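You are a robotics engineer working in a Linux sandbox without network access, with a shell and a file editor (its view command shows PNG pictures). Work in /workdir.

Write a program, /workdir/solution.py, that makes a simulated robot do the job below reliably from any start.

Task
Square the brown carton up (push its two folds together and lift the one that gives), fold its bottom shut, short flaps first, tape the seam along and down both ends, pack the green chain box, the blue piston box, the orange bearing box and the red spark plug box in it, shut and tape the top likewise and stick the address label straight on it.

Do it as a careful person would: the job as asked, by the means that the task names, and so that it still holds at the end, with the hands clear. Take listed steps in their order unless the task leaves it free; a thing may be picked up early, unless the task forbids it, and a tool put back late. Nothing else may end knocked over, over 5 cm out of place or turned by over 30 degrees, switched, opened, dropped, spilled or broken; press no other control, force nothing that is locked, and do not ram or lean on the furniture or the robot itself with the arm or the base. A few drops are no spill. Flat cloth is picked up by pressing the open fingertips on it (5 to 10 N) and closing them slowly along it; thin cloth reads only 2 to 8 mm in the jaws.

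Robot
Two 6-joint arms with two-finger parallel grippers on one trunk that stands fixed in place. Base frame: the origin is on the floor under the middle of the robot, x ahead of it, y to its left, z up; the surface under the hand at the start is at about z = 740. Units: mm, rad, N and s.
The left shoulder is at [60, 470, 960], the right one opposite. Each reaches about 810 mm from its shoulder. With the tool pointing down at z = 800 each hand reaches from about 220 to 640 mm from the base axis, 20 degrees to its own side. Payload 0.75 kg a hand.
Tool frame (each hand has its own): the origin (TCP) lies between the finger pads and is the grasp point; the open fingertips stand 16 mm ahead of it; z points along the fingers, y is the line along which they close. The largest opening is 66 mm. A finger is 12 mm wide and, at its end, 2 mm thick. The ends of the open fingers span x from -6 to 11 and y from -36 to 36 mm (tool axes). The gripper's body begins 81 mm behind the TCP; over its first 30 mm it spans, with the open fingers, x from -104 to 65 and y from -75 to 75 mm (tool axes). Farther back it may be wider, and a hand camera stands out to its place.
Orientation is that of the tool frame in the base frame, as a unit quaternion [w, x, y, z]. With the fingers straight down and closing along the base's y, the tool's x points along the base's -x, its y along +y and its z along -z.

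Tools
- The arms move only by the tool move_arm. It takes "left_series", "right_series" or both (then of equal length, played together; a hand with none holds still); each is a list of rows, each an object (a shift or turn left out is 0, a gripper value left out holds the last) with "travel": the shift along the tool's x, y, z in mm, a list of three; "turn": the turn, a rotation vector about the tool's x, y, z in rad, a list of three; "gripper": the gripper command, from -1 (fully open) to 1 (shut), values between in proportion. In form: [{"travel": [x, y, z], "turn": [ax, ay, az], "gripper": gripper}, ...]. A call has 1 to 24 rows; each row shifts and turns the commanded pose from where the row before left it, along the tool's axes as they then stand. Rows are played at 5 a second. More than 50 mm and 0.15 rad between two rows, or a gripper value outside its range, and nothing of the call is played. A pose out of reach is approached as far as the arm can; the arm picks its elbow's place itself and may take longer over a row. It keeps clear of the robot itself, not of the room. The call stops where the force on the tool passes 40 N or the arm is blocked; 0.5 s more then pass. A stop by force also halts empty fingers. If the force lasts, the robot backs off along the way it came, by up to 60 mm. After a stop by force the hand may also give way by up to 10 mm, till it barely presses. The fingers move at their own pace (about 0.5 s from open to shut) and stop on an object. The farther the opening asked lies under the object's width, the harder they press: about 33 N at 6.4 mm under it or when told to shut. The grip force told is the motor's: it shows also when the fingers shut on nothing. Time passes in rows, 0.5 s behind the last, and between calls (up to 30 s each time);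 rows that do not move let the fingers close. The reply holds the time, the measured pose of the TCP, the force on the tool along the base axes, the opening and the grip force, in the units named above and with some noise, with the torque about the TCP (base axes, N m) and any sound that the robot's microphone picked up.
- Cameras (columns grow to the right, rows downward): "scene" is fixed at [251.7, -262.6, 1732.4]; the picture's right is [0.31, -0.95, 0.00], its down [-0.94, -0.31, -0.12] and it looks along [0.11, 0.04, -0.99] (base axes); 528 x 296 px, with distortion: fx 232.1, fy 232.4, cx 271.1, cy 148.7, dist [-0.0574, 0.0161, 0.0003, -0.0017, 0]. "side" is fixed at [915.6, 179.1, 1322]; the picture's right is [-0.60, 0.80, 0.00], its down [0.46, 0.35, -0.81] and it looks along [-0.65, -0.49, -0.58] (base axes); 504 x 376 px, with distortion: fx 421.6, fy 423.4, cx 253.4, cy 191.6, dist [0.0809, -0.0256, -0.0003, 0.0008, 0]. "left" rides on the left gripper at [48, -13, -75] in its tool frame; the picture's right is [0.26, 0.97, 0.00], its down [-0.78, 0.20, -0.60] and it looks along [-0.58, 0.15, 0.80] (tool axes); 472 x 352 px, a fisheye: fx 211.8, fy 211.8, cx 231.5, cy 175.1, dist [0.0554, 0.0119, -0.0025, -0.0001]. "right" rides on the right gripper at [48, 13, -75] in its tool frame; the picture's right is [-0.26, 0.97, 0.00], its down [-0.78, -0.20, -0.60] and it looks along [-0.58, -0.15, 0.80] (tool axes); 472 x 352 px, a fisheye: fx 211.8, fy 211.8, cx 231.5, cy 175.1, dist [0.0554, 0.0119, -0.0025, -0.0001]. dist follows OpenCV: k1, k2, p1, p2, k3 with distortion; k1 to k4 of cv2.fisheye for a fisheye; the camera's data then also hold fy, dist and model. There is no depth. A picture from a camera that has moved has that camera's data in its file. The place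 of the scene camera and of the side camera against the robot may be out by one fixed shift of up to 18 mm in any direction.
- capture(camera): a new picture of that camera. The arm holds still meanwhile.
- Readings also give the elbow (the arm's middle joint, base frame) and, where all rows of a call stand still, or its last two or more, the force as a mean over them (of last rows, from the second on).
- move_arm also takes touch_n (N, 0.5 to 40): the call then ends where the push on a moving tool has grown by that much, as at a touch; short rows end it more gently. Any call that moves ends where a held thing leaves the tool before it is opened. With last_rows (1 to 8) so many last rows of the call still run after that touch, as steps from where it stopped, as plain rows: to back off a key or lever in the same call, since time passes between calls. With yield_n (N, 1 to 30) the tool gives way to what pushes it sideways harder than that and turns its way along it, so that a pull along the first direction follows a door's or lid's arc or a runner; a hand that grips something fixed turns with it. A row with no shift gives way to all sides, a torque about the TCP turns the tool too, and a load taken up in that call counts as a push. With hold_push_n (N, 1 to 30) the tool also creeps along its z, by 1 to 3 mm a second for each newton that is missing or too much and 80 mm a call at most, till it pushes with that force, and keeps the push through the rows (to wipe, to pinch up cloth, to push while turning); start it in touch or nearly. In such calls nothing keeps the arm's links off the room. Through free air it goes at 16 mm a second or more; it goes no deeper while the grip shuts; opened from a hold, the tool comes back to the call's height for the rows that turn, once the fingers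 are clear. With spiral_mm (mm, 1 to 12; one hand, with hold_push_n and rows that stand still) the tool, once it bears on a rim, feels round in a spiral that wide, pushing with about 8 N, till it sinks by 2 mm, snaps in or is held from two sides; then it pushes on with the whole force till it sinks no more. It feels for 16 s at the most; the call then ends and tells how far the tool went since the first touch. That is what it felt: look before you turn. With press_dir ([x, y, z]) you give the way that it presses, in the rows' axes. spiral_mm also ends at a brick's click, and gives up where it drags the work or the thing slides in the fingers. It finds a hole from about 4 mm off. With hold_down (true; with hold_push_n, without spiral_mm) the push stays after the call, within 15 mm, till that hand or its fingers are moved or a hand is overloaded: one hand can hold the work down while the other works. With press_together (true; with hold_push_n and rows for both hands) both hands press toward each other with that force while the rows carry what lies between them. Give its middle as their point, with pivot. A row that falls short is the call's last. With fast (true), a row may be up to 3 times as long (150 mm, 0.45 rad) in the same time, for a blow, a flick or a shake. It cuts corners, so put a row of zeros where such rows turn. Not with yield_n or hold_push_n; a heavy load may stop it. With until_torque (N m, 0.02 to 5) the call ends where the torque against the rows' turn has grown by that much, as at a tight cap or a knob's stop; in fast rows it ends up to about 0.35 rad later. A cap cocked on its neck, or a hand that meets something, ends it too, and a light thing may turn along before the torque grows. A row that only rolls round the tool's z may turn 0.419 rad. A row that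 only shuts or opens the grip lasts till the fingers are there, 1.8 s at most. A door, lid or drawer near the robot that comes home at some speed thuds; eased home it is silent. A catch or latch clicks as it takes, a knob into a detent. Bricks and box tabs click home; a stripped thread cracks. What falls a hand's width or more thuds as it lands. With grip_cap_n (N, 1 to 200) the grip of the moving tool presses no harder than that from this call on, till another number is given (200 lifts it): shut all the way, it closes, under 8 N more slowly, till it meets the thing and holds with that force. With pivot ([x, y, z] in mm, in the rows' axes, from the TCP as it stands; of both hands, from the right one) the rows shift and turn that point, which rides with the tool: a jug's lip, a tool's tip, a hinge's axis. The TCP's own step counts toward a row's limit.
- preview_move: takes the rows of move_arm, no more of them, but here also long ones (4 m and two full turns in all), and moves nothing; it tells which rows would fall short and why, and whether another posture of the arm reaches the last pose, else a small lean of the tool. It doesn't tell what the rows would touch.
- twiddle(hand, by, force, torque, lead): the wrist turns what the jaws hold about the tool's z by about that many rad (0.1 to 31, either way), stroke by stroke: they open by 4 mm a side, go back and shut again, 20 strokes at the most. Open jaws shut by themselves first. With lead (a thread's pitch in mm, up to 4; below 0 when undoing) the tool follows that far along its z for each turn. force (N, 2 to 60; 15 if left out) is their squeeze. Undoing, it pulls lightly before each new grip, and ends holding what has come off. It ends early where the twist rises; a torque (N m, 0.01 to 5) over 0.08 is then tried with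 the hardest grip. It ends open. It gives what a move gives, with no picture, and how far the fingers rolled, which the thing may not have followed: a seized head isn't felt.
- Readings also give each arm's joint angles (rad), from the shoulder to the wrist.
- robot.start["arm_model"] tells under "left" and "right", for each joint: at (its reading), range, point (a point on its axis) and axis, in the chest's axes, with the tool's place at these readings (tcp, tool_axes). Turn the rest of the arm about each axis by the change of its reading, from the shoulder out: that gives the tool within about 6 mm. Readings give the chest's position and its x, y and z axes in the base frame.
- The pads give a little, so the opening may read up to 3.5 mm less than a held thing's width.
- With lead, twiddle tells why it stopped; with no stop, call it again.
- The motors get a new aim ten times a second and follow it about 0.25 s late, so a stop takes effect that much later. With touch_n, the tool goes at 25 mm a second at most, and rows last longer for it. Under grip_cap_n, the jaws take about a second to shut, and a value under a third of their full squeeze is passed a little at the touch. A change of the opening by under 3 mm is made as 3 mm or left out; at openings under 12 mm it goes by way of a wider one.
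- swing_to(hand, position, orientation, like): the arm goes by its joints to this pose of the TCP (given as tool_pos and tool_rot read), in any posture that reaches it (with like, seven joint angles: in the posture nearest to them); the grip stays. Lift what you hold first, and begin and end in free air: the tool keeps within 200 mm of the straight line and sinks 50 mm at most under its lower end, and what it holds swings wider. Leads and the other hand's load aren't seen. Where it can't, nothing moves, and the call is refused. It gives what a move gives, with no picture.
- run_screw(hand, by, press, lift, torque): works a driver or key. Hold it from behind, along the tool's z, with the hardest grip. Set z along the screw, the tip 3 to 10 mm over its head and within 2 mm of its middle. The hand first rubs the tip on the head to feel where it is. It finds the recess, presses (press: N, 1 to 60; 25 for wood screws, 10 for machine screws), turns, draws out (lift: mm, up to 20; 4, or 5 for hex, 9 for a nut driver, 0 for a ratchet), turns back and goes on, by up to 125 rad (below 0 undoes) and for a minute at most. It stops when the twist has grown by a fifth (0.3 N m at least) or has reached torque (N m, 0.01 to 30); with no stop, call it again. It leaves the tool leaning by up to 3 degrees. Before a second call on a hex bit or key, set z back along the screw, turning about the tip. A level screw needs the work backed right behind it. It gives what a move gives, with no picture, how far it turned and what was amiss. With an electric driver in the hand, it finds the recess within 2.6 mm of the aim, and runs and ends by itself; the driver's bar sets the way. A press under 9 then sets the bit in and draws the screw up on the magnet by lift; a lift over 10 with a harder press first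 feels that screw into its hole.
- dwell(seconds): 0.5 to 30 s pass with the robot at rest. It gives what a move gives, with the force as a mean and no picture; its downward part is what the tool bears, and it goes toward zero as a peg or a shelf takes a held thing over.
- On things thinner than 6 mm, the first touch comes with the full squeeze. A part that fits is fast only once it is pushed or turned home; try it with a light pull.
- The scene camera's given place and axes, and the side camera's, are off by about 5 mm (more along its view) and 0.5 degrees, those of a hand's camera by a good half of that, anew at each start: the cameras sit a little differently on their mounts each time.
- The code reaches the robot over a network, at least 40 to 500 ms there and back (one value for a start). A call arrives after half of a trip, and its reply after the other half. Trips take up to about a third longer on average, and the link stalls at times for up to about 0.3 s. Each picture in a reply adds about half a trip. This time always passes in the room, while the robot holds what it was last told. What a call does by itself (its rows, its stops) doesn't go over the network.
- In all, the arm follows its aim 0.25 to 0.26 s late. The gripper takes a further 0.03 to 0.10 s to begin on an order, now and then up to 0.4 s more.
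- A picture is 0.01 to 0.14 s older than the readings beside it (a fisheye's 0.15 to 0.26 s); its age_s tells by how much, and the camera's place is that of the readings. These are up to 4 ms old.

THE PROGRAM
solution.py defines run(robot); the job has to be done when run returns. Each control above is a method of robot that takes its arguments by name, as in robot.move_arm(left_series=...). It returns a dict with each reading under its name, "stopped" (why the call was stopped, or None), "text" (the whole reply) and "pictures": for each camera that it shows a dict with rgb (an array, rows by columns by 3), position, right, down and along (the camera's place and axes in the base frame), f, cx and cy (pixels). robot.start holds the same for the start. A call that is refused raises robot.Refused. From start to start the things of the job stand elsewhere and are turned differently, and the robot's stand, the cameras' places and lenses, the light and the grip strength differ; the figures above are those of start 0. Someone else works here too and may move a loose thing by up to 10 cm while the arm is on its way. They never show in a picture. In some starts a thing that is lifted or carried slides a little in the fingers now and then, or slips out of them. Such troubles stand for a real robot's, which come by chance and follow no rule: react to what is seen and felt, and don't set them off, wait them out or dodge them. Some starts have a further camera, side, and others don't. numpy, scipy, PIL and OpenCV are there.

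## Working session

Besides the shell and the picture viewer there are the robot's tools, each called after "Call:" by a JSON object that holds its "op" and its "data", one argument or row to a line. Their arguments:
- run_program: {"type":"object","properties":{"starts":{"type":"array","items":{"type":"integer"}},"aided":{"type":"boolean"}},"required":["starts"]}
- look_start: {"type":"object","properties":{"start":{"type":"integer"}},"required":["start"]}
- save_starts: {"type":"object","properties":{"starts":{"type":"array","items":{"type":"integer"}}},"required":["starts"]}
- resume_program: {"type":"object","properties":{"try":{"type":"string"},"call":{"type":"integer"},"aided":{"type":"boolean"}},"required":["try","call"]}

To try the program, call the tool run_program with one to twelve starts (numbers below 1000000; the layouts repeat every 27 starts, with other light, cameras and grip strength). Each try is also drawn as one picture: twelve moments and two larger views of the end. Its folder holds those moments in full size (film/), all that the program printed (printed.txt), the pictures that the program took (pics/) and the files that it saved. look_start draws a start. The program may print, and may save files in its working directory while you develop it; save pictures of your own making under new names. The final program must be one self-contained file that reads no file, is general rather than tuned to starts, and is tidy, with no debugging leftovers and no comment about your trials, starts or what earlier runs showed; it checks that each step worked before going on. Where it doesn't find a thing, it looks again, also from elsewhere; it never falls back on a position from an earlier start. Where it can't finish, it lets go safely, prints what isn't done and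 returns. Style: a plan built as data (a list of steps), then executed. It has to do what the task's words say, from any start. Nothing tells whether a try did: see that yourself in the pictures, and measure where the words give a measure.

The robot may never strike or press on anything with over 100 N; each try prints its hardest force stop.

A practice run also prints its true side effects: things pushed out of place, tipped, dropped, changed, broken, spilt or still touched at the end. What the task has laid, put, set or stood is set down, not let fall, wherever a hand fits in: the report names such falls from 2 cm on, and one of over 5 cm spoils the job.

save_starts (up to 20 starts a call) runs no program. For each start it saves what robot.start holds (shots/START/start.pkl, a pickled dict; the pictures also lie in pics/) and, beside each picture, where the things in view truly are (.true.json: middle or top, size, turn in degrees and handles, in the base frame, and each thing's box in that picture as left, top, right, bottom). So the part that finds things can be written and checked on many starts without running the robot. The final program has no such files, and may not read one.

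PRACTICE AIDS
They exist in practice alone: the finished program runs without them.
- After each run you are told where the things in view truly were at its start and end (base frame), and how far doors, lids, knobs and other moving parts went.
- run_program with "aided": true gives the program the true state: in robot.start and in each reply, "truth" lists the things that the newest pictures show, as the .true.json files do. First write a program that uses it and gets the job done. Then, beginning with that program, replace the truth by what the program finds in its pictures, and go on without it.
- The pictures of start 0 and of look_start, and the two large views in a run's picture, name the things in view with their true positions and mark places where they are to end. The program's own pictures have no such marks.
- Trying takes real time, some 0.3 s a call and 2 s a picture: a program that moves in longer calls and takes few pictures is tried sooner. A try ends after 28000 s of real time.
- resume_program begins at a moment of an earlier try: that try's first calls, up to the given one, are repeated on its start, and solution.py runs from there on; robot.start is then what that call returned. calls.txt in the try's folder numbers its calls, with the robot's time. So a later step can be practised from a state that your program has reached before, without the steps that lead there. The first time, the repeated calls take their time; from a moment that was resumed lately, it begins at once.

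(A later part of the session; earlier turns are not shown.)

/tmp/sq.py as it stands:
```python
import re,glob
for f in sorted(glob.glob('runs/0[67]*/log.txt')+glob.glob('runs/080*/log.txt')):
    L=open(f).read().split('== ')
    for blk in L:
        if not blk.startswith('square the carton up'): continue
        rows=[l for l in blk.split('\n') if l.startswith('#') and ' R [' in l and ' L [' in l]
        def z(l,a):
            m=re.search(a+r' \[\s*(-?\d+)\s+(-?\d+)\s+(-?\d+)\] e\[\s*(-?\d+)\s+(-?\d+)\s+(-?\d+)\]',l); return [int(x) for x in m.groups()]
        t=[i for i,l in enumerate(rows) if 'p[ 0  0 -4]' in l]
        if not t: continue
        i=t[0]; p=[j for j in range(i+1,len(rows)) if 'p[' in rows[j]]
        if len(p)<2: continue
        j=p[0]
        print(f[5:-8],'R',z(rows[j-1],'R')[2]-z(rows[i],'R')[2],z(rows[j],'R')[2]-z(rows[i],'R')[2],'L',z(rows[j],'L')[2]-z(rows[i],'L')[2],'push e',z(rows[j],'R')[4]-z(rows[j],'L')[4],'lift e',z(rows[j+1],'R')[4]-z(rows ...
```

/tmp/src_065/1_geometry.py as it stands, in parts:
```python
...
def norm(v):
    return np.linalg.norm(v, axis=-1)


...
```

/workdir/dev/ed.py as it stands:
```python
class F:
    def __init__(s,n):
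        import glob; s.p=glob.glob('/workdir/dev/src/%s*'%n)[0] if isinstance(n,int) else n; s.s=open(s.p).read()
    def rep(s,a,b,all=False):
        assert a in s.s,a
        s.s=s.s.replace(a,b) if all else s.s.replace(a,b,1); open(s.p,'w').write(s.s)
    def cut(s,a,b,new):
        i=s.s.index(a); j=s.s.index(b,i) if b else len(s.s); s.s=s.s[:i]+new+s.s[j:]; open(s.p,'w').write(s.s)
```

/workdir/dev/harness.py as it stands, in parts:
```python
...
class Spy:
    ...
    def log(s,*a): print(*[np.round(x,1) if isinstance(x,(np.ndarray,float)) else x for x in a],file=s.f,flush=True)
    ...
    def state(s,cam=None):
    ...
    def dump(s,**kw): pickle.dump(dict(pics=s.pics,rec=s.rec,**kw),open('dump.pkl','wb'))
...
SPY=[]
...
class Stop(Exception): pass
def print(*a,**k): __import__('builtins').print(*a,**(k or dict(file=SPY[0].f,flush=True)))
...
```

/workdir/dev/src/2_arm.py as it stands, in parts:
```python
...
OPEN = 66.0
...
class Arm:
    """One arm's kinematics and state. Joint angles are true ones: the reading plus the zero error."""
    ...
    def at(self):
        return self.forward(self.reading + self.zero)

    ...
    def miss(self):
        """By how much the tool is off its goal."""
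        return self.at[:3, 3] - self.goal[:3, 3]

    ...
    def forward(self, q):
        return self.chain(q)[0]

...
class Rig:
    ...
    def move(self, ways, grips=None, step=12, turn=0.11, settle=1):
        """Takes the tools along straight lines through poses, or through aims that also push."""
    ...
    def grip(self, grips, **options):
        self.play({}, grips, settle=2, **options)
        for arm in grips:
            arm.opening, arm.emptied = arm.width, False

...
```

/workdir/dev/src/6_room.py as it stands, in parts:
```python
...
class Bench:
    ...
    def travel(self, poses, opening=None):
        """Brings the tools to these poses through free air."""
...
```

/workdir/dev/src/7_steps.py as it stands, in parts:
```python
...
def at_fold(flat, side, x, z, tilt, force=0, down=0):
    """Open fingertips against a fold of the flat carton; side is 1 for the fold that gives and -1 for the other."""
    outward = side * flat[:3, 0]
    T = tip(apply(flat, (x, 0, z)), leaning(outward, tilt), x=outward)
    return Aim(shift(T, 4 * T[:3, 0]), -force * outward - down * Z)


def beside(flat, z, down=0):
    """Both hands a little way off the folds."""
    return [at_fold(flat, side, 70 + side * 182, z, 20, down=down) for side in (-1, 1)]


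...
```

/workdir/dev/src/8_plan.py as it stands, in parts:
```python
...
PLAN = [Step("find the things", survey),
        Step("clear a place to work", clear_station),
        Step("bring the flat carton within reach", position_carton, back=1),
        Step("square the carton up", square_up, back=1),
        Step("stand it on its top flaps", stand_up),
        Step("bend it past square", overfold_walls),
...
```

```bash
cd /workdir; sed -i "s#runs/0\[67\]\*/log.txt')+glob.glob('runs/080\*/log.txt')#runs/086*/log.txt')#" /tmp/sq.py; python /tmp/sq.py; for n in 104 112 125; do echo $n; sed -n '/== square the carton up/,/!! TROUBLE/p' runs/086_start$n/log.txt | head -$([ $n == 104 ] && echo 22 || echo 16) | cut -c1-150; done
```

```text
086_start104 R 8 7 L 1 push e -5 lift e -20 TROUBLE
086_start112 R 6 7 L 1 push e 2 lift e 45 TROUBLE
086_start112 R 3 3 L 1 push e 1 lift e -2 
086_start115 R 6 6 L 0 push e 2 lift e 3 
086_start118 R 6 7 L 0 push e 1 lift e 41 TROUBLE
086_start118 R 4 4 L -1 push e 2 lift e -1 
086_start125 R 6 7 L 0 push e 4 lift e 44 TROUBLE
086_start125 R 4 6 L 0 push e 5 lift e -1 
086_start128 R 6 6 L 0 push e 3 lift e 3 
086_start129 R 7 6 L 0 push e 0 lift e -1 
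086_start130 R 7 8 L -1 push e 2 lift e 65 TROUBLE
086_start130 R 4 5 L 0 push e 4 lift e 2 
086_start132 R 5 6 L 0 push e 4 lift e 2 
086_start134 R 6 7 L 0 push e 2 lift e 48 TROUBLE
086_start134 R 3 4 L 1 push e 0 lift e -4 
104
== square the carton up (4 min)
#38 83s L [440  23 774] e[-2  0 -5] w66.1 f18 R [ 550 -332  780] e[1 0 2] w66.1 f10
#39 85s L [441  27 740] e[-1  3  2] p[ 0  0 -4] w65.5 f22 R [ 548 -332  739] e[-1  0  1] p[ 0  0 -4] w65.2 f16
#40 86s L [448  14 741] e[2 2 2] w66.1 f19 R [ 544 -322  740] e[-1 -2 -5] w66.1 f16
#41 87s L [448  14 740] e[3 2 2] w66.1 f18 R [ 544 -322  743] e[-2 -2 -5] w66.1 f16
#42 88s L [448  14 740] e[3 2 1] w66.1 f18 R [ 543 -322  745] e[-2 -2 -5] w66.1 f16
#43 90s L [448  13 740] e[2 1 2] p[  5 -18  -2] w66.1 f23 R [ 543 -322  745] e[-2 -1 -5] p[-5 18  0] w66.1 f23
#44 92s L [448  14 741] e[0 0 0] w65.8 f3 R [ 543 -319  783] e[0 0 0] w66.1 f5 stopped in row 10 (right hand): the arm was blocked (hand on something 
!! TROUBLE Trouble('a move ended early (stopped in row 10 (right hand): the arm was blocked (hand on something outside); the commanded pose is now the
== square the carton up (5 min)
#59 116s L [440  24 774] e[-1  1 -5] w66.1 f16 R [ 551 -332  780] e[1 0 1] w66.1 f12
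#60 117s L [440  24 774] e[-1  1 -5] w66.1 f16 R [ 551 -332  780] e[1 0 1] w66.1 f13
#61 119s L [441  27 740] e[-1  3  1] p[ 0  0 -4] w65.5 f25 R [ 549 -333  739] e[ 0 -1  1] p[ 0  0 -4] w65.5 f15
#62 120s L [449  14 740] e[4 2 2] w66.1 f19 R [ 545 -323  740] e[-1 -2 -5] w66.1 f16
#63 121s L [449  14 740] e[4 2 2] w66.1 f19 R [ 545 -323  742] e[-1 -2 -6] w66.1 f15
#64 122s L [449  14 741] e[4 2 2] w66.1 f16 R [ 544 -323  744] e[-2 -2 -6] w66.1 f13
#65 123s L [448  13 741] e[3 1 2] w65.8 f16 R [ 544 -323  747] e[-2 -2 -6] w66.1 f15
#66 125s L [448  14 741] e[3 2 2] p[  6 -18  -2] w65.8 f16 R [ 542 -324  746] e[-3 -3 -6] p[-6 18  0] w65.8 f24
#67 129s L [448  13 741] e[3 2 2] p[  3 -11  -2] w66.1 f10 R [ 544 -308  832] e[  7 -18   2] p[-3 11  0] w66.1 f21
#68 133s L [448  14 741] e[3 2 2] p[  6 -18  -2] w66.1 f26 R [ 547 -320  752] e[1 1 0] p[-6 18  0] w66.1 f18
!! TROUBLE Trouble('the carton rose without opening') []
== square the carton up (6 min)
112
== square the carton up (6 min)
#79 183s L [356 -16 774] e[-3  1 -5] w66.0 f14 R [ 445 -378  779] e[1 0 0] w66.0 f10
#80 185s L [355 -13 738] e[-4  3  0] p[ 0  0 -4] w65.1 f26 R [ 444 -379  740] e[0 0 1] p[ 0  0 -4] w65.3 f15
#81 187s L [365 -24 740] e[3 4 3] w66.0 f24 R [ 441 -369  744] e[ 0 -2 -2] w66.0 f11
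#82 188s L [365 -24 738] e[3 5 2] w66.0 f21 R [ 440 -369  746] e[-2 -2 -2] w66.0 f7
#83 190s L [365 -27 739] e[3 1 3] p[  4 -18  -2] w66.0 f31 R [ 439 -364  747] e[-2  3 -1] p[-4 18  0] w66.0 f20
#84 194s L [348 -49 747] e[-14 -20   9] p[  3 -12  -2] w66.0 f2 R [ 425 -310  827] e[-9 25  1] p[-3 12  0] w66.0 f7
#85 198s L [352 -39 742] e[-10 -10   4] p[ 1 -5 -1] w65.8 f5 R [ 404 -222  878] e[-5  8  2] p[-1  5  0] w66.0 f11
#86 202s L [352 -38 742] e[-10  -9   4] w65.8 f4 R [ 430 -319  874] e[ 0  0 -1] w66.0 f5
#87 203s L [353   8 795] e[ 0 -2 -3] w66.0 f10 R [ 436 -348  924] e[ 0  0 -1] w66.0 f6
#88 208s L [ 333 -118  970] e[ 0  1 -2] w66.0 f9 R [ 300 -273  968] e[ 0 -2  2] w66.0 f7
   locate [ 512. -179.] y-75 shear 4 flaps [0 0 0 0] k0.150 2.4s err [0. 6.] 0.4 sh2 fl[0 0 0 0]
#91 213s L [ 320 -114  994] e[ 1  0 -5] w66.0 f5 R [ 266 -320  994] e[-1  0  2] w66.0 f8
   locate [ 519. -165.] y-76 shear 4 flaps [0 0 0 0] k0.057 3.0s err [ 7. 20.] -1.2 sh2 fl[0 0 0 0]
#94 219s L [ 330 -134  923] e[-2  0 -3] w66.0 f7 R [ 294 -297  926] e[ 1 -1  0] w66.0 f5
   locate [ 512. -155.] y-75 shear 4 flaps [0 0 0 0] k0.060 2.0s err [ 0. 30.] -0.2 sh2 fl[0 0 0 0]
125
== square the carton up (5 min)
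#48 122s L [392  69 779] e[-1  1  1] w66.0 f3 R [ 386 -304  779] e[0 0 0] w66.0 f7
#49 124s L [393  70 744] e[-1  2  6] p[ 0  0 -4] w66.0 f25 R [ 386 -305  743] e[ 0 -1  4] p[ 0  0 -4] w64.5 f24
#50 126s L [395  57 744] e[2 2 2] w66.0 f12 R [ 386 -294  747] e[ 0 -1 -2] w66.0 f7
#51 128s L [395  57 745] e[2 1 2] w66.0 f11 R [ 387 -294  749] e[ 0 -1 -2] w66.0 f7
#52 130s L [392  53 744] e[-1 -2  1] p[  0 -19  -2] w66.0 f17 R [ 387 -290  750] e[ 1  2 -1] p[ 0 19  0] w66.0 f18
#53 134s L [369  31 747] e[-23 -25   3] p[  0 -12  -2] w66.0 f3 R [ 377 -240  830] e[-10  19   1] p[ 0 12  0] w66.0 f7
#54 138s L [383  45 748] e[-10  -9   4] p[ 0 -5 -1] w66.0 f6 R [ 383 -144  879] e[-6  8  0] p[0 5 0] w66.0 f10
#55 142s L [384  47 748] e[-9 -7  4] w66.0 f5 R [ 388 -242  877] e[ 0  0 -1] w66.0 f11
#56 143s L [391  96 802] e[-2  1 -2] w66.0 f11 R [ 385 -272  925] e[-2  0 -3] w66.0 f6
#57 148s L [319 -26 969] e[-1  2 -3] w66.0 f5 R [ 305 -188  966] e[ 2 -2  0] w66.0 f9
   locate [ 495. -142.] y-85 shear 4 flaps [0 0 0 0] k0.139 2.0s err [2. 8.] 0.6 sh2 fl[0 0 0 0]
#60 153s L [296 -43 997] e[ 0  3 -1] w66.0 f12 R [ 262 -262  993] e[1 1 1] w66.0 f8
   locate [ 492. -231.] y-86 shear 48 flaps [0 0 0 0] k0.058 1.9s err [ -1. -82.] -0.3 sh46 fl[0 0 0 0]
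#63 158s L [309 -78 933] e[0 1 1] w66.0 f15 R [ 284 -235  925] e[1 1 0] w66.0 f5
   locate [ 381. -165.] y-86 shear 4 flaps [0 0 0 0] k0.074 1.7s err [-112.  -15.] -0.3 sh2 fl[0 0 0 0]
```

```bash
cd /workdir; python - <<'EOF'
import sys; sys.path.insert(0,'/workdir/dev')
from ed import F
f=F(8)
f.rep('["blue piston box", [180], -23, 3, 8]','["blue piston box", [180], -17, -3, 8]')
f.rep('[90, 270], -14, 0, 50]','[90, 270], -4, 0, 50]')
f.rep('[90, 270], -13, 0, 72]','[90, 270], -3, 0, 72]')
EOF
cat > dev/patch.py <<'EOF'

def exp_square(bench):
    left, right = bench.arms; spy=SPY[0]
    flat = bench.flat.pose
    def follow(leg, step):
        bench.move(dict(zip(bench.arms, map(list, zip(*leg)))), step=step)
        return (right.miss - left.miss) @ flat[:3, 0]
    for hr,tl,dn,F in [(3.5,20,2,19),(3.5,12,2,19),(3.5,20,6,19),(3.5,6,2,19),(2,12,2,19),(5,12,2,19),(3.5,15,4,19),(3.5,12,2,14),(3.5,20,2,19)]:
        spy.log('---- try',hr,tl,dn,F)
        try:
            bench.travel(dict(zip(bench.arms, beside(flat, 30))), OPEN)
            follow([[at_fold(flat,-1,70-182,0,tl,down=4),beside(flat, 0, 4)[1]]], 8)
            wanted = right.at[2, 3] + hr
            sinks = [np.clip(arm.miss[2] - 4.5, -7, 7) for arm in bench.arms]
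            def leg(z, tilt, x, height, force):
                return (at_fold(flat, -1, -100, z + sinks[0], tilt, force, dn*force/19), at_fold(flat, 1, x, height + sinks[1], 20, force))
            for _ in range(6):
                follow([leg(3,tl,240,8,0)], 5)
                if right.at[2, 3] > wanted - 0.7: break
                sinks[1] += min(wanted - right.at[2, 3], 2.5)
            d=follow([leg(3,tl,240,8,F)], 5); spy.log('   pushed',d)
            if d>-22:
                d=follow([leg(3,tl,240,21,F),leg(3,tl,239,32,F)], 6); spy.log('   lifted',d); spy.state('scene')
                follow([leg(3,tl,240,21,F),leg(3,tl,240,6,F/2),leg(3,tl,240,6,0)], 9)
        except Trouble as t:
            spy.log('   trouble',str(t)[:60]); spy.state('scene'); follow([leg(3,tl,240,6,0)], 9)
        follow([beside(flat,12)],8); spy.state('scene')
    raise Stop()
PLAN[3]=PLAN[3]._replace(action=exp_square)
EOF
dev/build; grep -m3 -n "resume at" runs/086_start104/log.txt
```

```text
2477 solution.py
20:   -> resume at 22
23:   -> resume at 24
35:   -> resume at 37
```

Call:
{"op": "resume_program", "data": {
  "try": "086_start104",
  "call": 37,
  "aided": true
}}

```text
start 104: the program ran to its end; ended at 201 s after 106 calls; force stops 0; side effects: none; picture: runs/087_start104/film.png
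truly, at the start (base frame, mm): brown carton middle [482.0, -108.0, 742.0], turned -80.0 degrees; green chain box middle [316.0, 71.0, 751.0], turned -82.0 degrees; brown carton inside top [438.0, -116.0, 813.0], turned -80.0 degrees; blue piston box middle [523.0, 81.0, 761.0], turned 95.0 degrees; orange bearing box middle [447.0, 225.0, 750.0], turned -146.0 degrees; red spark plug box middle [367.0, 221.0, 752.0], turned -100.0 degrees; address label middle [600.0, 170.0, 815.0], turned -90.0 degrees; brown carton left bottom flap middle [396.0, -93.0, 748.0], turned to 0.0 degrees (shut 90.0, open 0.0); brown carton front bottom flap middle [397.0, -124.0, 742.0], turned to 0.0 degrees (shut 90.0, open 0.0); brown carton left wall middle [477.0, -79.0, 748.0], turned to 2.0 degrees (shut 90.0, open 0.0); brown carton back bottom flap middle [422.0, -261.0, 751.0], turned to 0.0 degrees (shut 90.0, open 0.0); brown carton back wall middle [507.0, -246.0, 751.0], turned to 178.0 degrees (shut 90.0, open 0.0); brown carton left top flap middle [558.0, -64.0, 748.0], turned to 0.0 degrees (shut 90.0, open 0.0); brown carton front top flap middle [567.0, -93.0, 742.0], turned to 0.0 degrees (shut 90.0, open 0.0); brown carton back top flap middle [592.0, -231.0, 751.0], turned to 0.0 degrees (shut 90.0, open 0.0); label feeder middle [626.0, 170.0, 777.0], turned -90.0 degrees
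truly, at the end (base frame, mm): brown carton middle [482.0, -91.0, 742.0], turned -73.0 degrees; green chain box middle [316.0, 71.0, 751.0], turned -82.0 degrees; brown carton inside top [439.0, -104.0, 813.0], turned -73.0 degrees; blue piston box middle [523.0, 81.0, 761.0], turned 95.0 degrees; orange bearing box middle [447.0, 225.0, 750.0], turned -146.0 degrees; red spark plug box middle [367.0, 221.0, 752.0], turned -100.0 degrees; address label middle [600.0, 170.0, 815.0], turned -90.0 degrees; brown carton right wall middle [532.0, -254.0, 744.0], turned to 2.0 degrees (shut 90.0, open 0.0); brown carton left wall middle [473.0, -63.0, 748.0], turned to 2.0 degrees (shut 90.0, open 0.0); brown carton back wall middle [523.0, -225.0, 751.0], turned to 178.0 degrees (shut 90.0, open 0.0); brown carton right bottom flap middle [453.0, -278.0, 744.0], turned to 0.2 degrees (shut 90.0, open 0.0); brown carton left bottom flap middle [394.0, -87.0, 748.0], turned to 0.0 degrees (shut 90.0, open 0.0); brown carton right top flap middle [611.0, -230.0, 744.0], turned to 0.0 degrees (shut 90.0, open 0.0); brown carton left top flap middle [552.0, -38.0, 748.0], turned to -0.0 degrees (shut 90.0, open 0.0); brown carton back bottom flap middle [441.0, -250.0, 750.0], turned to 0.1 degrees (shut 90.0, open 0.0); brown carton back top flap middle [606.0, -200.0, 750.0], turned to 0.1 degrees (shut 90.0, open 0.0)
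truly, parts that move: brown carton left bottom flap turns from 90 (shut) to 0 (open) degrees: 0 at the start, 0 to 0 on the way, 0 at the end; brown carton front bottom flap turns from 90 (shut) to 0 (open) degrees: 0 at the start, 0 to 0.4 on the way, 0.3 at the end; brown carton left wall turns from 90 (shut) to 0 (open) degrees: 2 at the start, 2 to 12.1 on the way, 2 at the end; brown carton back bottom flap turns from 90 (shut) to 0 (open) degrees: 0 at the start, 0 to 0.1 on the way, 0.1 at the end; brown carton back wall turns from 90 (shut) to 0 (open) degrees: 178 at the start, 167.9 to 178 on the way, 178 at the end; brown carton left top flap turns from 90 (shut) to 0 (open) degrees: 0 at the start, 0 to 0 on the way, -0 at the end; brown carton front top flap turns from 90 (shut) to 0 (open) degrees: 0 at the start, 0 to 0.5 on the way, 0.4 at the end; brown carton back top flap turns from 90 (shut) to 0 (open) degrees: 0 at the start, 0 to 0.1 on the way, 0.1 at the end
```

```bash
cd /workdir; cut -c1-175 runs/087_start104/log.txt | sed 's/[BFLR][BT]:[-0-9]* //g;s/| inside.*//;s/w6[0-9.]* //g' | grep -E -e '----|p\[ *[0-9] -1|T#|trouble|p\[ 0  0 -4' | cut -c1-125
```

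```text
---- try 3.5 20 2 19
#39 84s L [440  28 740] e[-2  4  1] p[ 0  0 -4] f24 R [ 550 -333  739] e[ 1 -1  0] p[ 0  0 -4] f12
#44 90s L [447  14 740] e[1 2 2] p[  5 -18  -2] f31 R [ 543 -322  743] e[-3 -1 -4] p[-5 18  0] f23
#45 92s L [447  14 741] e[2 2 2] p[  5 -18  -2] f30 R [ 544 -319  768] e[-2  1 -3] p[-5 18  0] f19
   T#46 pic0 BW:167 LW:12 | carton [474, -87, 742] y-73.0 t0 
   T#49 pic1 BW:178 LW:2 | carton [476, -92, 742] y-73.0 t0 
---- try 3.5 12 2 19
#51 99s L [442  26 740] e[0 2 0] p[ 0  0 -4] f22 R [ 549 -332  740] e[0 0 1] p[ 0  0 -4] f10
#55 104s L [445  15 739] e[0 2 1] p[  5 -18  -2] f29 R [ 542 -321  744] e[-3  0 -3] p[-5 18  0] f24
#56 106s L [446  15 739] e[0 2 1] p[  5 -18  -2] f26 R [ 543 -319  768] e[-2  1 -3] p[-5 18  0] f21
   T#57 pic2 BW:178 LW:2 | carton [474, -86, 751] y-73.0 t5 
   T#60 pic3 BW:178 LW:2 | carton [476, -87, 742] y-73.0 t0 
---- try 3.5 20 6 19
#62 113s L [441  25 741] e[-1  1  2] p[ 0  0 -4] f15 R [ 551 -332  739] e[2 0 1] p[ 0  0 -4] f4
#66 118s L [446  14 740] e[1 2 1] p[  5 -18  -6] f23 R [ 543 -321  743] e[-2  0 -3] p[-5 18  0] f22
#67 120s L [447  14 741] e[1 1 2] p[  5 -18  -6] f22 R [ 542 -319  768] e[-3  1 -3] p[-5 18  0] f18
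   T#68 pic4 BW:168 LW:11 | carton [475, -86, 742] y-73.0 t0 
   T#71 pic5 BW:178 LW:2 | carton [476, -88, 742] y-73.0 t0 
---- try 3.5 6 2 19
#73 126s L [442  25 738] e[ 0  1 -1] p[ 0  0 -4] f20 R [ 552 -332  740] e[3 0 1] p[ 0  0 -4] f3
#76 131s L [445  15 738] e[0 2 2] p[  5 -18  -2] f23 R [ 544 -321  745] e[-1  0 -1] p[-5 18  0] f20
#77 132s L [445  15 738] e[0 2 2] p[  5 -18  -2] f23 R [ 543 -320  766] e[-2  0 -3] p[-5 18  0] f20
   T#78 pic6 BW:168 LW:11 | carton [476, -86, 742] y-73.0 t0 
   T#81 pic7 BW:178 LW:2 | carton [477, -88, 742] y-73.0 t0 
---- try 2 12 2 19
#83 139s L [442  28 739] e[0 4 0] p[ 0  0 -4] f21 R [ 549 -332  739] e[1 0 0] p[ 0  0 -4] f9
#87 144s L [446  14 739] e[1 1 1] p[  5 -18  -2] f19 R [ 545 -323  743] e[-1 -2 -1] p[-5 18  0] f20
   trouble a move ended early (stopped in row 1 (right hand): the arm w
   T#89 pic8 BW:178 LW:2 | carton [477, -86, 742] y-73.0 t0 
   T#92 pic9 BW:178 LW:2 | carton [477, -90, 742] y-73.0 t0 
---- try 5 12 2 19
#96 152s L [441  25 740] e[-1  1  0] p[ 0  0 -4] f20 R [ 551 -332  739] e[2 0 1] p[ 0  0 -4] f8
#102 159s L [447  12 740] e[ 1 -1  2] p[  5 -18  -2] f12 R [ 544 -324  747] e[-2 -3 -3] p[-5 18  0] f19
   trouble a move ended early (stopped in row 1 (right hand): the arm w
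   T#104 pic10 BW:178 LW:2 | carton [476, -88, 742] y-73.0 t0 
   T#107 pic11 BW:178 LW:2 | carton [479, -93, 742] y-73.0 t0 
---- try 3.5 15 4 19
#111 166s L [442  26 739] e[0 2 1] p[ 0  0 -4] f21 R [ 552 -332  739] e[3 0 1] p[ 0  0 -4] f6
#115 172s L [447  14 740] e[2 2 2] p[  5 -18  -4] f18 R [ 542 -321  744] e[-3  0 -2] p[-5 18  0] f19
#116 174s L [447  14 740] e[2 2 2] p[  5 -18  -4] f19 R [ 544 -319  768] e[-1  1 -2] p[-5 18  0] f20
   T#117 pic12 BW:178 LW:2 | carton [478, -85, 751] y-73.0 t5 
   T#120 pic13 BW:178 LW:2 | carton [479, -87, 742] y-73.0 t0 
---- try 3.5 12 2 14
#122 180s L [441  26 739] e[-1  1  0] p[ 0  0 -4] f20 R [ 551 -332  739] e[2 0 0] p[ 0  0 -4] f12
#126 185s L [447  13 739] e[1 0 1] p[  4 -13  -1] f20 R [ 544 -323  743] e[-1 -2 -3] p[-4 13  0] f16
#127 187s L [447  13 739] e[1 0 2] p[  4 -13  -1] f18 R [ 545 -320  767] e[ 0  0 -3] p[-4 13  0] f19
   T#128 pic14 BW:178 LW:2 | carton [479, -86, 750] y-73.0 t5 
   T#131 pic15 BW:178 LW:2 | carton [481, -86, 742] y-73.0 t0 
---- try 3.5 20 2 19
#133 193s L [442  26 740] e[-1  2  2] p[ 0  0 -4] f22 R [ 552 -333  739] e[ 3 -1  0] p[ 0  0 -4] f7
   trouble a move ended early (stopped in row 6 (right hand): the arm w
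   T#138 pic16 BW:178 LW:2 | carton [479, -86, 743] y-74.0 t1 
   T#141 pic17 BW:178 LW:2 | carton [482, -91, 742] y-73.0 t0 
   T#142 pic18 BW:178 LW:2 | carton [482, -91, 742] y-73.0 t0 
```

```bash
cd /workdir; python - <<'EOF'
import sys; sys.path.insert(0,'/workdir/dev')
from ed import F
f=F('/workdir/dev/patch.py')
f.cut("    for hr,tl,dn,F in","        try:","""    for hr,tl,dn,F,jl,jr in [(3.5,20,2,17,16,16),(5.5,20,2,17,16,16),(3.5,20,2,17,66,16),(3.5,20,2,17,16,66),(1.5,20,2,17,16,16),(3.5,10,2,17,16,16),(5.5,10,2,17,16,16),(3.5,30,2,17,16,16),(3.5,20,2,17,16,16),(7,20,2,17,16,16),(3.5,20,2,17,66,66),(5,20,2,17,16,16)]:
        spy.log('---- try',hr,tl,dn,F,jl,jr)
""")
f.rep("bench.travel(dict(zip(bench.arms, beside(flat, 30))), OPEN)","bench.travel(dict(zip(bench.arms, beside(flat, 30)))); bench.grip({left:jl,right:jr})")
f.rep("        follow([beside(flat,12)],8); spy.state('scene')","        follow([beside(flat,12)],8)")
EOF
dev/build
```

```text
2477 solution.py
```

Call:
{"op": "resume_program", "data": {
  "try": "086_start104",
  "call": 37,
  "aided": true
}}

```text
start 104: the program ran to its end; ended at 260 s after 136 calls; force stops 0; side effects: none; picture: runs/088_start104/film.png
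truly, at the start (base frame, mm): brown carton middle [482.0, -108.0, 742.0], turned -80.0 degrees; green chain box middle [316.0, 71.0, 751.0], turned -82.0 degrees; brown carton inside top [438.0, -116.0, 813.0], turned -80.0 degrees; blue piston box middle [523.0, 81.0, 761.0], turned 95.0 degrees; orange bearing box middle [447.0, 225.0, 750.0], turned -146.0 degrees; red spark plug box middle [367.0, 221.0, 752.0], turned -100.0 degrees; address label middle [600.0, 170.0, 815.0], turned -90.0 degrees; brown carton left bottom flap middle [396.0, -93.0, 748.0], turned to 0.0 degrees (shut 90.0, open 0.0); brown carton front bottom flap middle [397.0, -124.0, 742.0], turned to 0.0 degrees (shut 90.0, open 0.0); brown carton left wall middle [477.0, -79.0, 748.0], turned to 2.0 degrees (shut 90.0, open 0.0); brown carton back bottom flap middle [422.0, -261.0, 751.0], turned to 0.0 degrees (shut 90.0, open 0.0); brown carton back wall middle [507.0, -246.0, 751.0], turned to 178.0 degrees (shut 90.0, open 0.0); brown carton left top flap middle [558.0, -64.0, 748.0], turned to 0.0 degrees (shut 90.0, open 0.0); brown carton front top flap middle [567.0, -93.0, 742.0], turned to 0.0 degrees (shut 90.0, open 0.0); brown carton back top flap middle [592.0, -231.0, 751.0], turned to 0.0 degrees (shut 90.0, open 0.0); label feeder middle [626.0, 170.0, 777.0], turned -90.0 degrees
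truly, at the end (base frame, mm): brown carton middle [464.0, -91.0, 742.0], turned -73.0 degrees; green chain box middle [316.0, 71.0, 751.0], turned -82.0 degrees; brown carton inside top [421.0, -104.0, 813.0], turned -73.0 degrees; blue piston box middle [523.0, 81.0, 761.0], turned 95.0 degrees; orange bearing box middle [447.0, 225.0, 750.0], turned -146.0 degrees; red spark plug box middle [367.0, 221.0, 752.0], turned -100.0 degrees; address label middle [600.0, 170.0, 815.0], turned -90.0 degrees; brown carton right wall middle [513.0, -254.0, 744.0], turned to 2.0 degrees (shut 90.0, open 0.0); brown carton left wall middle [455.0, -62.0, 748.0], turned to 2.0 degrees (shut 90.0, open 0.0); brown carton right top flap middle [592.0, -230.0, 744.0], turned to 0.1 degrees (shut 90.0, open 0.0); brown carton back wall middle [504.0, -225.0, 751.0], turned to 178.0 degrees (shut 90.0, open 0.0); brown carton left top flap middle [534.0, -38.0, 748.0], turned to 0.0 degrees (shut 90.0, open 0.0); brown carton right bottom flap middle [434.0, -277.0, 744.0], turned to -0.0 degrees (shut 90.0, open 0.0); brown carton left bottom flap middle [376.0, -86.0, 748.0], turned to 0.0 degrees (shut 90.0, open 0.0); brown carton back top flap middle [587.0, -200.0, 750.0], turned to 0.1 degrees (shut 90.0, open 0.0); brown carton front top flap middle [546.0, -66.0, 742.0], turned to 0.2 degrees (shut 90.0, open 0.0)
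truly, parts that move: brown carton left bottom flap turns from 90 (shut) to 0 (open) degrees: 0 at the start, 0 to 0 on the way, 0 at the end; brown carton front bottom flap turns from 90 (shut) to 0 (open) degrees: 0 at the start, 0 to 0.1 on the way, 0.1 at the end; brown carton left wall turns from 90 (shut) to 0 (open) degrees: 2 at the start, 2 to 13.8 on the way, 2 at the end; brown carton back bottom flap turns from 90 (shut) to 0 (open) degrees: 0 at the start, 0 to 0.1 on the way, 0.1 at the end; brown carton back wall turns from 90 (shut) to 0 (open) degrees: 178 at the start, 166.2 to 178 on the way, 178 at the end; brown carton left top flap turns from 90 (shut) to 0 (open) degrees: 0 at the start, 0 to 0 on the way, 0 at the end; brown carton front top flap turns from 90 (shut) to 0 (open) degrees: 0 at the start, 0 to 0.2 on the way, 0.2 at the end; brown carton back top flap turns from 90 (shut) to 0 (open) degrees: 0 at the start, 0 to 0.1 on the way, 0.1 at the end
```

```bash
cd /workdir; cut -c1-175 runs/088_start104/log.txt | sed 's/[BFLR][BT]:[-0-9]* //g;s/| inside.*//;s/ w[0-9.]* / /g' | grep -E -e '----|p\[ *[0-9] -1|T#|trouble|p\[ 0  0 -4' | cut -c1-125 | sed 's/p\[[^]]*\]//g'
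```

```text
---- try 3.5 20 2 17 16 16
#40 85s L [439  27 740] e[-2  3  2]  f24 R [ 551 -333  739] e[ 2 -1  0]  f6
#45 91s L [448  14 741] e[2 1 2]  f29 R [ 542 -322  743] e[-3 -2 -5]  f21
#46 93s L [447  13 741] e[1 1 2]  f28 R [ 543 -321  769] e[-2 -1 -3]  f19
   T#47 pic0 BW:178 LW:2 | carton [472, -88, 751] y-73.0 t5 
---- try 5.5 20 2 17 16 16
#52 101s L [439  26 741] e[-3  2  2]  f23 R [ 549 -333  739] e[ 0 -1  0]  f12
#57 107s L [447  14 741] e[1 2 1]  f25 R [ 543 -321  746] e[-3 -1 -3]  f23
#58 109s L [446  14 740] e[0 1 1]  f24 R [ 543 -320  770] e[-2  0 -4]  f19
   T#59 pic1 BW:178 LW:2 | carton [470, -87, 751] y-73.0 t5 
---- try 3.5 20 2 17 66 16
#64 116s L [440  26 740] e[-2  2  1]  f17 R [ 551 -333  739] e[ 2 -1  1]  f6
#68 121s L [446  15 740] e[1 3 2]  f25 R [ 541 -321  743] e[-4  0 -4]  f19
#69 123s L [447  15 741] e[1 2 3]  f23 R [ 541 -320  768] e[-4  0 -3]  f18
   T#70 pic2 BW:178 LW:2 | carton [468, -88, 751] y-73.0 t5 
---- try 3.5 20 2 17 16 66
#75 131s L [441  26 740] e[-1  2  1]  f18 R [ 551 -332  739] e[2 0 0]  f7
#79 136s L [447  14 740] e[2 1 2]  f34 R [ 544 -322  744] e[-1 -1 -3]  f23
#80 138s L [448  14 741] e[2 1 2]  f33 R [ 544 -318  770] e[-1  2 -1]  f21
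   T#81 pic3 BW:167 LW:12 | carton [470, -89, 742] y-73.0 t0 
---- try 1.5 20 2 17 16 16
#86 146s L [440  26 740] e[-2  2  1]  f13 R [ 550 -332  739] e[1 0 0]  f11
#88 149s L [448  14 741] e[2 1 2]  f20 R [ 545 -321  740] e[-1 -1 -3]  f25
#89 151s L [448  14 741] e[2 2 2]  f20 R [ 544 -321  764] e[-1 -1 -2]  f21
   T#90 pic4 BW:178 LW:2 | carton [469, -88, 750] y-73.0 t4 
---- try 3.5 10 2 17 16 16
#95 159s L [440  26 739] e[-2  2  0]  f19 R [ 549 -332  739] e[0 0 0]  f16
#99 164s L [444  14 739] e[-1  1  1]  f21 R [ 542 -322  743] e[-4 -1 -3]  f18
#100 166s L [445  14 739] e[-1  1  2]  f20 R [ 542 -320  766] e[-3  0 -4]  f17
   T#101 pic5 BW:178 LW:2 | carton [467, -89, 750] y-74.0 t5 
---- try 5.5 10 2 17 16 16
#106 173s L [441  27 739] e[-1  3  0]  f19 R [ 550 -332  739] e[1 0 0]  f13
#111 179s L [443  14 739] e[-2  2  1]  f30 R [ 542 -320  745] e[-4  1 -3]  f19
#112 181s L [443  15 739] e[-2  2  1]  f29 R [ 542 -319  769] e[-3  1 -4]  f18
   T#113 pic6 BW:178 LW:2 | carton [465, -88, 751] y-73.0 t5 
---- try 3.5 30 2 17 16 16
#118 189s L [439  25 742] e[-3  1  4]  f16 R [ 552 -332  739] e[3 0 0]  f5
#122 194s L [447  14 742] e[1 2 1]  f22 R [ 543 -322  743] e[-2 -1 -3]  f21
#123 196s L [447  14 742] e[1 2 2]  f21 R [ 543 -320  766] e[-2  0 -4]  f19
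   T#124 pic7 BW:178 LW:2 | carton [467, -89, 750] y-74.0 t5 
---- try 3.5 20 2 17 16 16
#129 203s L [441  24 741] e[-1  0  2]  f18 R [ 552 -331  739] e[3 1 0]  f5
#132 207s L [444  14 741] e[-2  1  2]  f30 R [ 543 -320  742] e[-3  1 -3]  f22
#133 209s L [443  15 740] e[-2  2  1]  f28 R [ 543 -319  765] e[-2  1 -3]  f21
   T#134 pic8 BW:178 LW:2 | carton [464, -88, 750] y-73.0 t5 
---- try 7 20 2 17 16 16
#139 217s L [440  26 741] e[-2  2  2]  f16 R [ 552 -332  740] e[3 0 1]  f6
#144 223s L [444  15 740] e[-2  2  1]  f32 R [ 542 -320  747] e[-3  1 -3]  f19
#145 224s L [444  15 741] e[-2  2  2]  f31 R [ 542 -316  772] e[-3  4 -2]  f16
   T#146 pic9 BW:166 LW:13 | carton [464, -88, 742] y-73.0 t0 
---- try 3.5 20 2 17 66 66
#151 233s L [439  27 740] e[-3  3  2]  f16 R [ 549 -332  739] e[0 0 0]  f13
#156 239s L [446  15 741] e[0 3 3]  f31 R [ 542 -320  744] e[-3  1 -2]  f22
#157 240s L [446  16 741] e[0 3 3]  f29 R [ 542 -319  766] e[-3  1 -4]  f17
   T#158 pic10 BW:178 LW:2 | carton [463, -88, 751] y-73.0 t5 
---- try 5 20 2 17 16 16
#163 249s L [441  26 740] e[-1  2  2]  f17 R [ 548 -331  739] e[-1  1  0]  f12
#167 254s L [442  15 741] e[-3  3  2]  f15 R [ 542 -319  744] e[-3  1 -2]  f23
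#168 256s L [442  15 741] e[-3  2  2]  f19 R [ 543 -316  770] e[-2  4  0]  f20
   T#169 pic11 BW:167 LW:12 | carton [462, -88, 742] y-73.0 t0 
   T#172 pic12 BW:178 LW:2 | carton [464, -91, 742] y-73.0 t0 
```

```bash
cd /workdir; rm dev/patch.py; cat > /tmp/o.py <<'EOF'
from off import *
import pickle
rows=[]
for run in sorted(glob.glob('/workdir/runs/08[0-8]*')):
    try: d=util.dump(run)
    except Exception: continue
    A={h:Arm(h,d['start']) for h in ('left','right')}
    for name,order,reading,sense,push,aim,n in d['rec']:
        if norm(push)>5:
            a=A[name]; rows.append((norm(a.forward(order)[:3,3]-a.forward(reading)[:3,3]),np.abs(order-reading).max(),np.abs(order-reading).argmax(),norm(push),name,run[-12:],n))
rows.sort(reverse=True)
seen=set()
for r in rows:
    if r[5] in seen: continue
    seen.add(r[5]); print('%.0f %.3f j%d F%.0f %s %s %d'%r)
    if len(seen)>12: break
rows.sort(key=lambda r:-r[1]); seen=set()
for r in rows:
    if r[5] in seen: continue
    seen.add(r[5]); print('   %.0f %.3f j%d F%.0f %s %s %d'%r)
    if len(seen)>9: break
EOF
dev/py /tmp/o.py
```

```text
90 0.130 j0 F19 left 086_start134 124
77 0.132 j0 F19 right 087_start104 102
77 0.129 j0 F19 right 086_start104 66
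76 0.124 j0 F19 right 080_start104 107
72 0.122 j0 F19 right 081_start104 44
69 0.117 j0 F17 right 088_start104 122
68 0.118 j0 F19 right 086_start130 131
62 0.097 j0 F19 left 080_start100 43
61 0.080 j0 F19 left 086_start128 53
59 0.087 j0 F10 left 086_start118 244
59 0.086 j0 F10 left 086_start115 195
58 0.085 j0 F10 left /080_start99 196
56 0.081 j0 F10 left 086_start125 272
   77 0.132 j0 F19 right 087_start104 102
   90 0.130 j0 F19 left 086_start134 124
   77 0.129 j0 F19 right 086_start104 66
   73 0.125 j0 F19 right 080_start104 43
   72 0.122 j0 F19 right 081_start104 44
   68 0.119 j0 F19 right 086_start130 72
   69 0.117 j0 F17 right 088_start104 122
   49 0.100 j0 F19 right 080_start106 81
   51 0.099 j0 F19 right 086_start115 42
   62 0.097 j0 F19 left 080_start100 43
```

```bash
cd /workdir; f(){ awk -v n=$2 -v a=${3:-14} '{L[NR]=$0} $0 ~ "^#"n" " {k=NR} END{for(i=k-a;i<=k+2;i++)print L[i]}' runs/086_start$1/log.txt | sed 's/[BFLR][BTW]:[-0-9]* //g;s/| carton [^|]*//;s/| inside [^|]*//' | cut -c1-165; echo; }; f 112 422 7; f 115 232 7; f 118 315 7; f 130 315 7
```

```text
#415 908s L [389 -60 747] e[1 0 1] w23.1 f3
#416 909s L [388 -59 746] e[0 1 0] w46.0 f4
#417 911s L [386 -35 808] e[-1  1 -4] w46.0 f18
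#418 915s L [ 319  329 1024] e[-1 -1  0] w46.0 f9 R [389 -62 849] e[ 0 -2 -1] w66.0 f14
   find red spark plug box True 1.36 [389. -64.] -87 err [ 0.8 -0.8] 0.6
#420 917s R [389 -64 791] e[0 0 1] w46.0 f4
#421 919s R [388 -66 744] e[-1 -2 -1] w46.0 f4
#422 920s R [388 -66 744] e[-1 -3 -1] w0.0 f3
!! TROUBLE Trouble('the hand did not get the red spark plug box by its sides') ['pack:pick(bench, arm, box, hold)']
   T#423 pic116 | red [455, -41, 752] y-89.0 t0

   T#226 pic67 
   -> resume at 227
== pack the orange bearing box (16 min)
#228 579s L [ 318  330 1023] e[-2  0 -1] w66.0 f9 R [482 -29 831] e[0 2 3] w65.9 f5
   find orange bearing box True 1.37 [558. -25.] 4 err [7. 7.] 4.3
#230 581s R [527 -24 786] e[-1  3  3] w65.9 f15
#231 583s R [558 -20 751] e[0 5 2] w65.9 f18
#232 585s R [559 -19 752] e[1 6 3] w0.0 f4
!! TROUBLE Trouble('the hand did not get the orange bearing box by its sides') ['pack:relay(bench, box, bench.station[:3, 3] + 60 * Y, l', 'relay:pick(bench, taker, 
   T#233 pic69 | orange [606, -66, 750] y-178.0 t0

#309 664s L [402 -59 758] e[ 0  1 -1] w66.0 f5
#310 665s L [388 -41 820] e[-1 -1 -5] w66.0 f18
#311 669s L [ 320  330 1023] e[ 0  0 -1] w66.0 f9 R [401 -56 862] e[-3  2  1] w66.0 f15
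   find green chain box True 0.74 [425.  38.] 19 err [4.  3.5] 0.2
   find blue piston box True 1.58 [400. -58.] 33 err [3.3 3.7] 1.4
#313 671s R [401 -56 800] e[-1  1 -1] w66.0 f4
#314 673s R [402 -55 758] e[-1  2  2] w66.0 f4
#315 674s R [401 -56 754] e[-2  1 -2] w0.0 f5
!! TROUBLE Trouble('the hand did not get the blue piston box by its sides') ['pack:pick(bench, arm, box, hold)']
   T#316 pic91 | blue [368, -108, 761] y33.0 t0

   T#309 pic90 
   -> resume at 310
== pack the orange bearing box (19 min)
#311 658s L [466 179 843] e[ 1 -2 -3] w65.9 f14
   find orange bearing box True 1.37 [466. 144.] 3 err [-0. -2.] 0.8
#313 659s L [467 159 789] e[ 2  0 -1] w65.9 f12
#314 661s L [469 144 747] e[3 0 0] w65.9 f13
#315 662s L [472 143 747] e[ 6 -1  0] w0.0 f2
!! TROUBLE Trouble('the hand did not get the orange bearing box by its sides') ['pack:relay(bench, box, bench.station[:3, 3] + 60 * Y, l', 'relay:pick(bench, taker, 
   T#316 pic92 | orange [375, 130, 750] y2.0 t0
```

```bash
cd /workdir && ls dev dev/src && wc -l dev/src/* && cat dev/build && sed -n '/^def square_up/,/^def [a-z_]*(/p' dev/src/7_steps.py
```

```text
dev:
__pycache__
bot.py
build
c48.pkl
cal.pkl
cal.py
dry.py
dry2.py
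ed.py
exp_flip.py
give.py
harness.py
ident.py
ident2.py
l
lay.pkl
lay.py
lib.py
loc.py
map.py
mklay.py
mkloc.py
off.py
py
ref.pkl
ref.py
s
src
sum
survey_test.py
t
t1.py
t2.py
t3.py
t4.py
t5.py
t6.py
t7.py
t8.py
tapes
tloc.py
truecam.pkl
truecam.py
util.py
vis.py

dev/src:
1_geometry.py
2_arm.py
3_view.py
4_things.py
5_carton.py
6_room.py
7_steps.py
8_plan.py
   167 dev/src/1_geometry.py
   247 dev/src/2_arm.py
   319 dev/src/3_view.py
   144 dev/src/4_things.py
   137 dev/src/5_carton.py
   266 dev/src/6_room.py
   914 dev/src/7_steps.py
    83 dev/src/8_plan.py
  2277 total
#!/bin/bash
# build [dev settings...] ; "build final" leaves the harness out
cd /workdir
if [ "$1" == final ]; then cat dev/src/*.py | grep -v -E "self.score=|tape_cover|print\('  " > solution.py
else cat dev/src/*.py dev/harness.py > solution.py; for a in "$@"; do echo "$a" >> solution.py; done; [ -f dev/patch.py ] && cat dev/patch.py >> solution.py; fi
python -m pyflakes solution.py 2>/dev/null | head; python -c "import ast;ast.parse(open('/workdir/solution.py').read())"; wc -l solution.py
def square_up(bench):
    """Pushes the two folds together and lifts the one that gives, which must be met in its upper half."""
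    left, right = bench.arms
    flat = bench.flat.pose

    def follow(leg, step):
        bench.move(dict(zip(bench.arms, map(list, zip(*leg)))), step=step)
        return (right.miss - left.miss) @ flat[:3, 0]
    bench.travel(dict(zip(bench.arms, beside(flat, 40))), OPEN)
    follow([beside(flat, 0, 4)], 8)
    wanted = right.at[2, 3] + (6, 8, 4, 7)[bench.retry % 4]
    sinks = [np.clip(arm.miss[2] - lag, -7, 9) for arm, lag in ((left, 4.5), (right, 2.5))]
    for _ in range(6):
        follow(squeezing(flat, sinks)[0], 5)
        if right.at[2, 3] > wanted - 0.7:
            break
        sinks[1] += min(wanted - right.at[2, 3], 2.5)
    _, push, lift, swing, let_back = squeezing(flat, sinks)
    require(follow(push, 5) > -22, "the fingertips slid over a fold")
    if follow(lift, 6) > 10:
        follow(lift[::-1] + push, 9)
        raise Trouble("the carton rose without opening")
    follow(swing, 9)
    follow(let_back, 9)
    bench.slide({left: 60 * Z - 40 * flat[:3, 0], right: 50 * Z + 30 * flat[:3, 0]}, step=20, settle=0)
    bench.loose.remove(bench.flat)
    try:
        bench.locate(*[lying(flat, shear) for shear in (39, 35, 43, 30, 48, 4)])
        require(bench.carton.shear > 20, "the carton is still flat")
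    except Trouble:
        bench.loose.append(bench.flat)
        bench.carton = None
        raise


def stand_up(bench):
```

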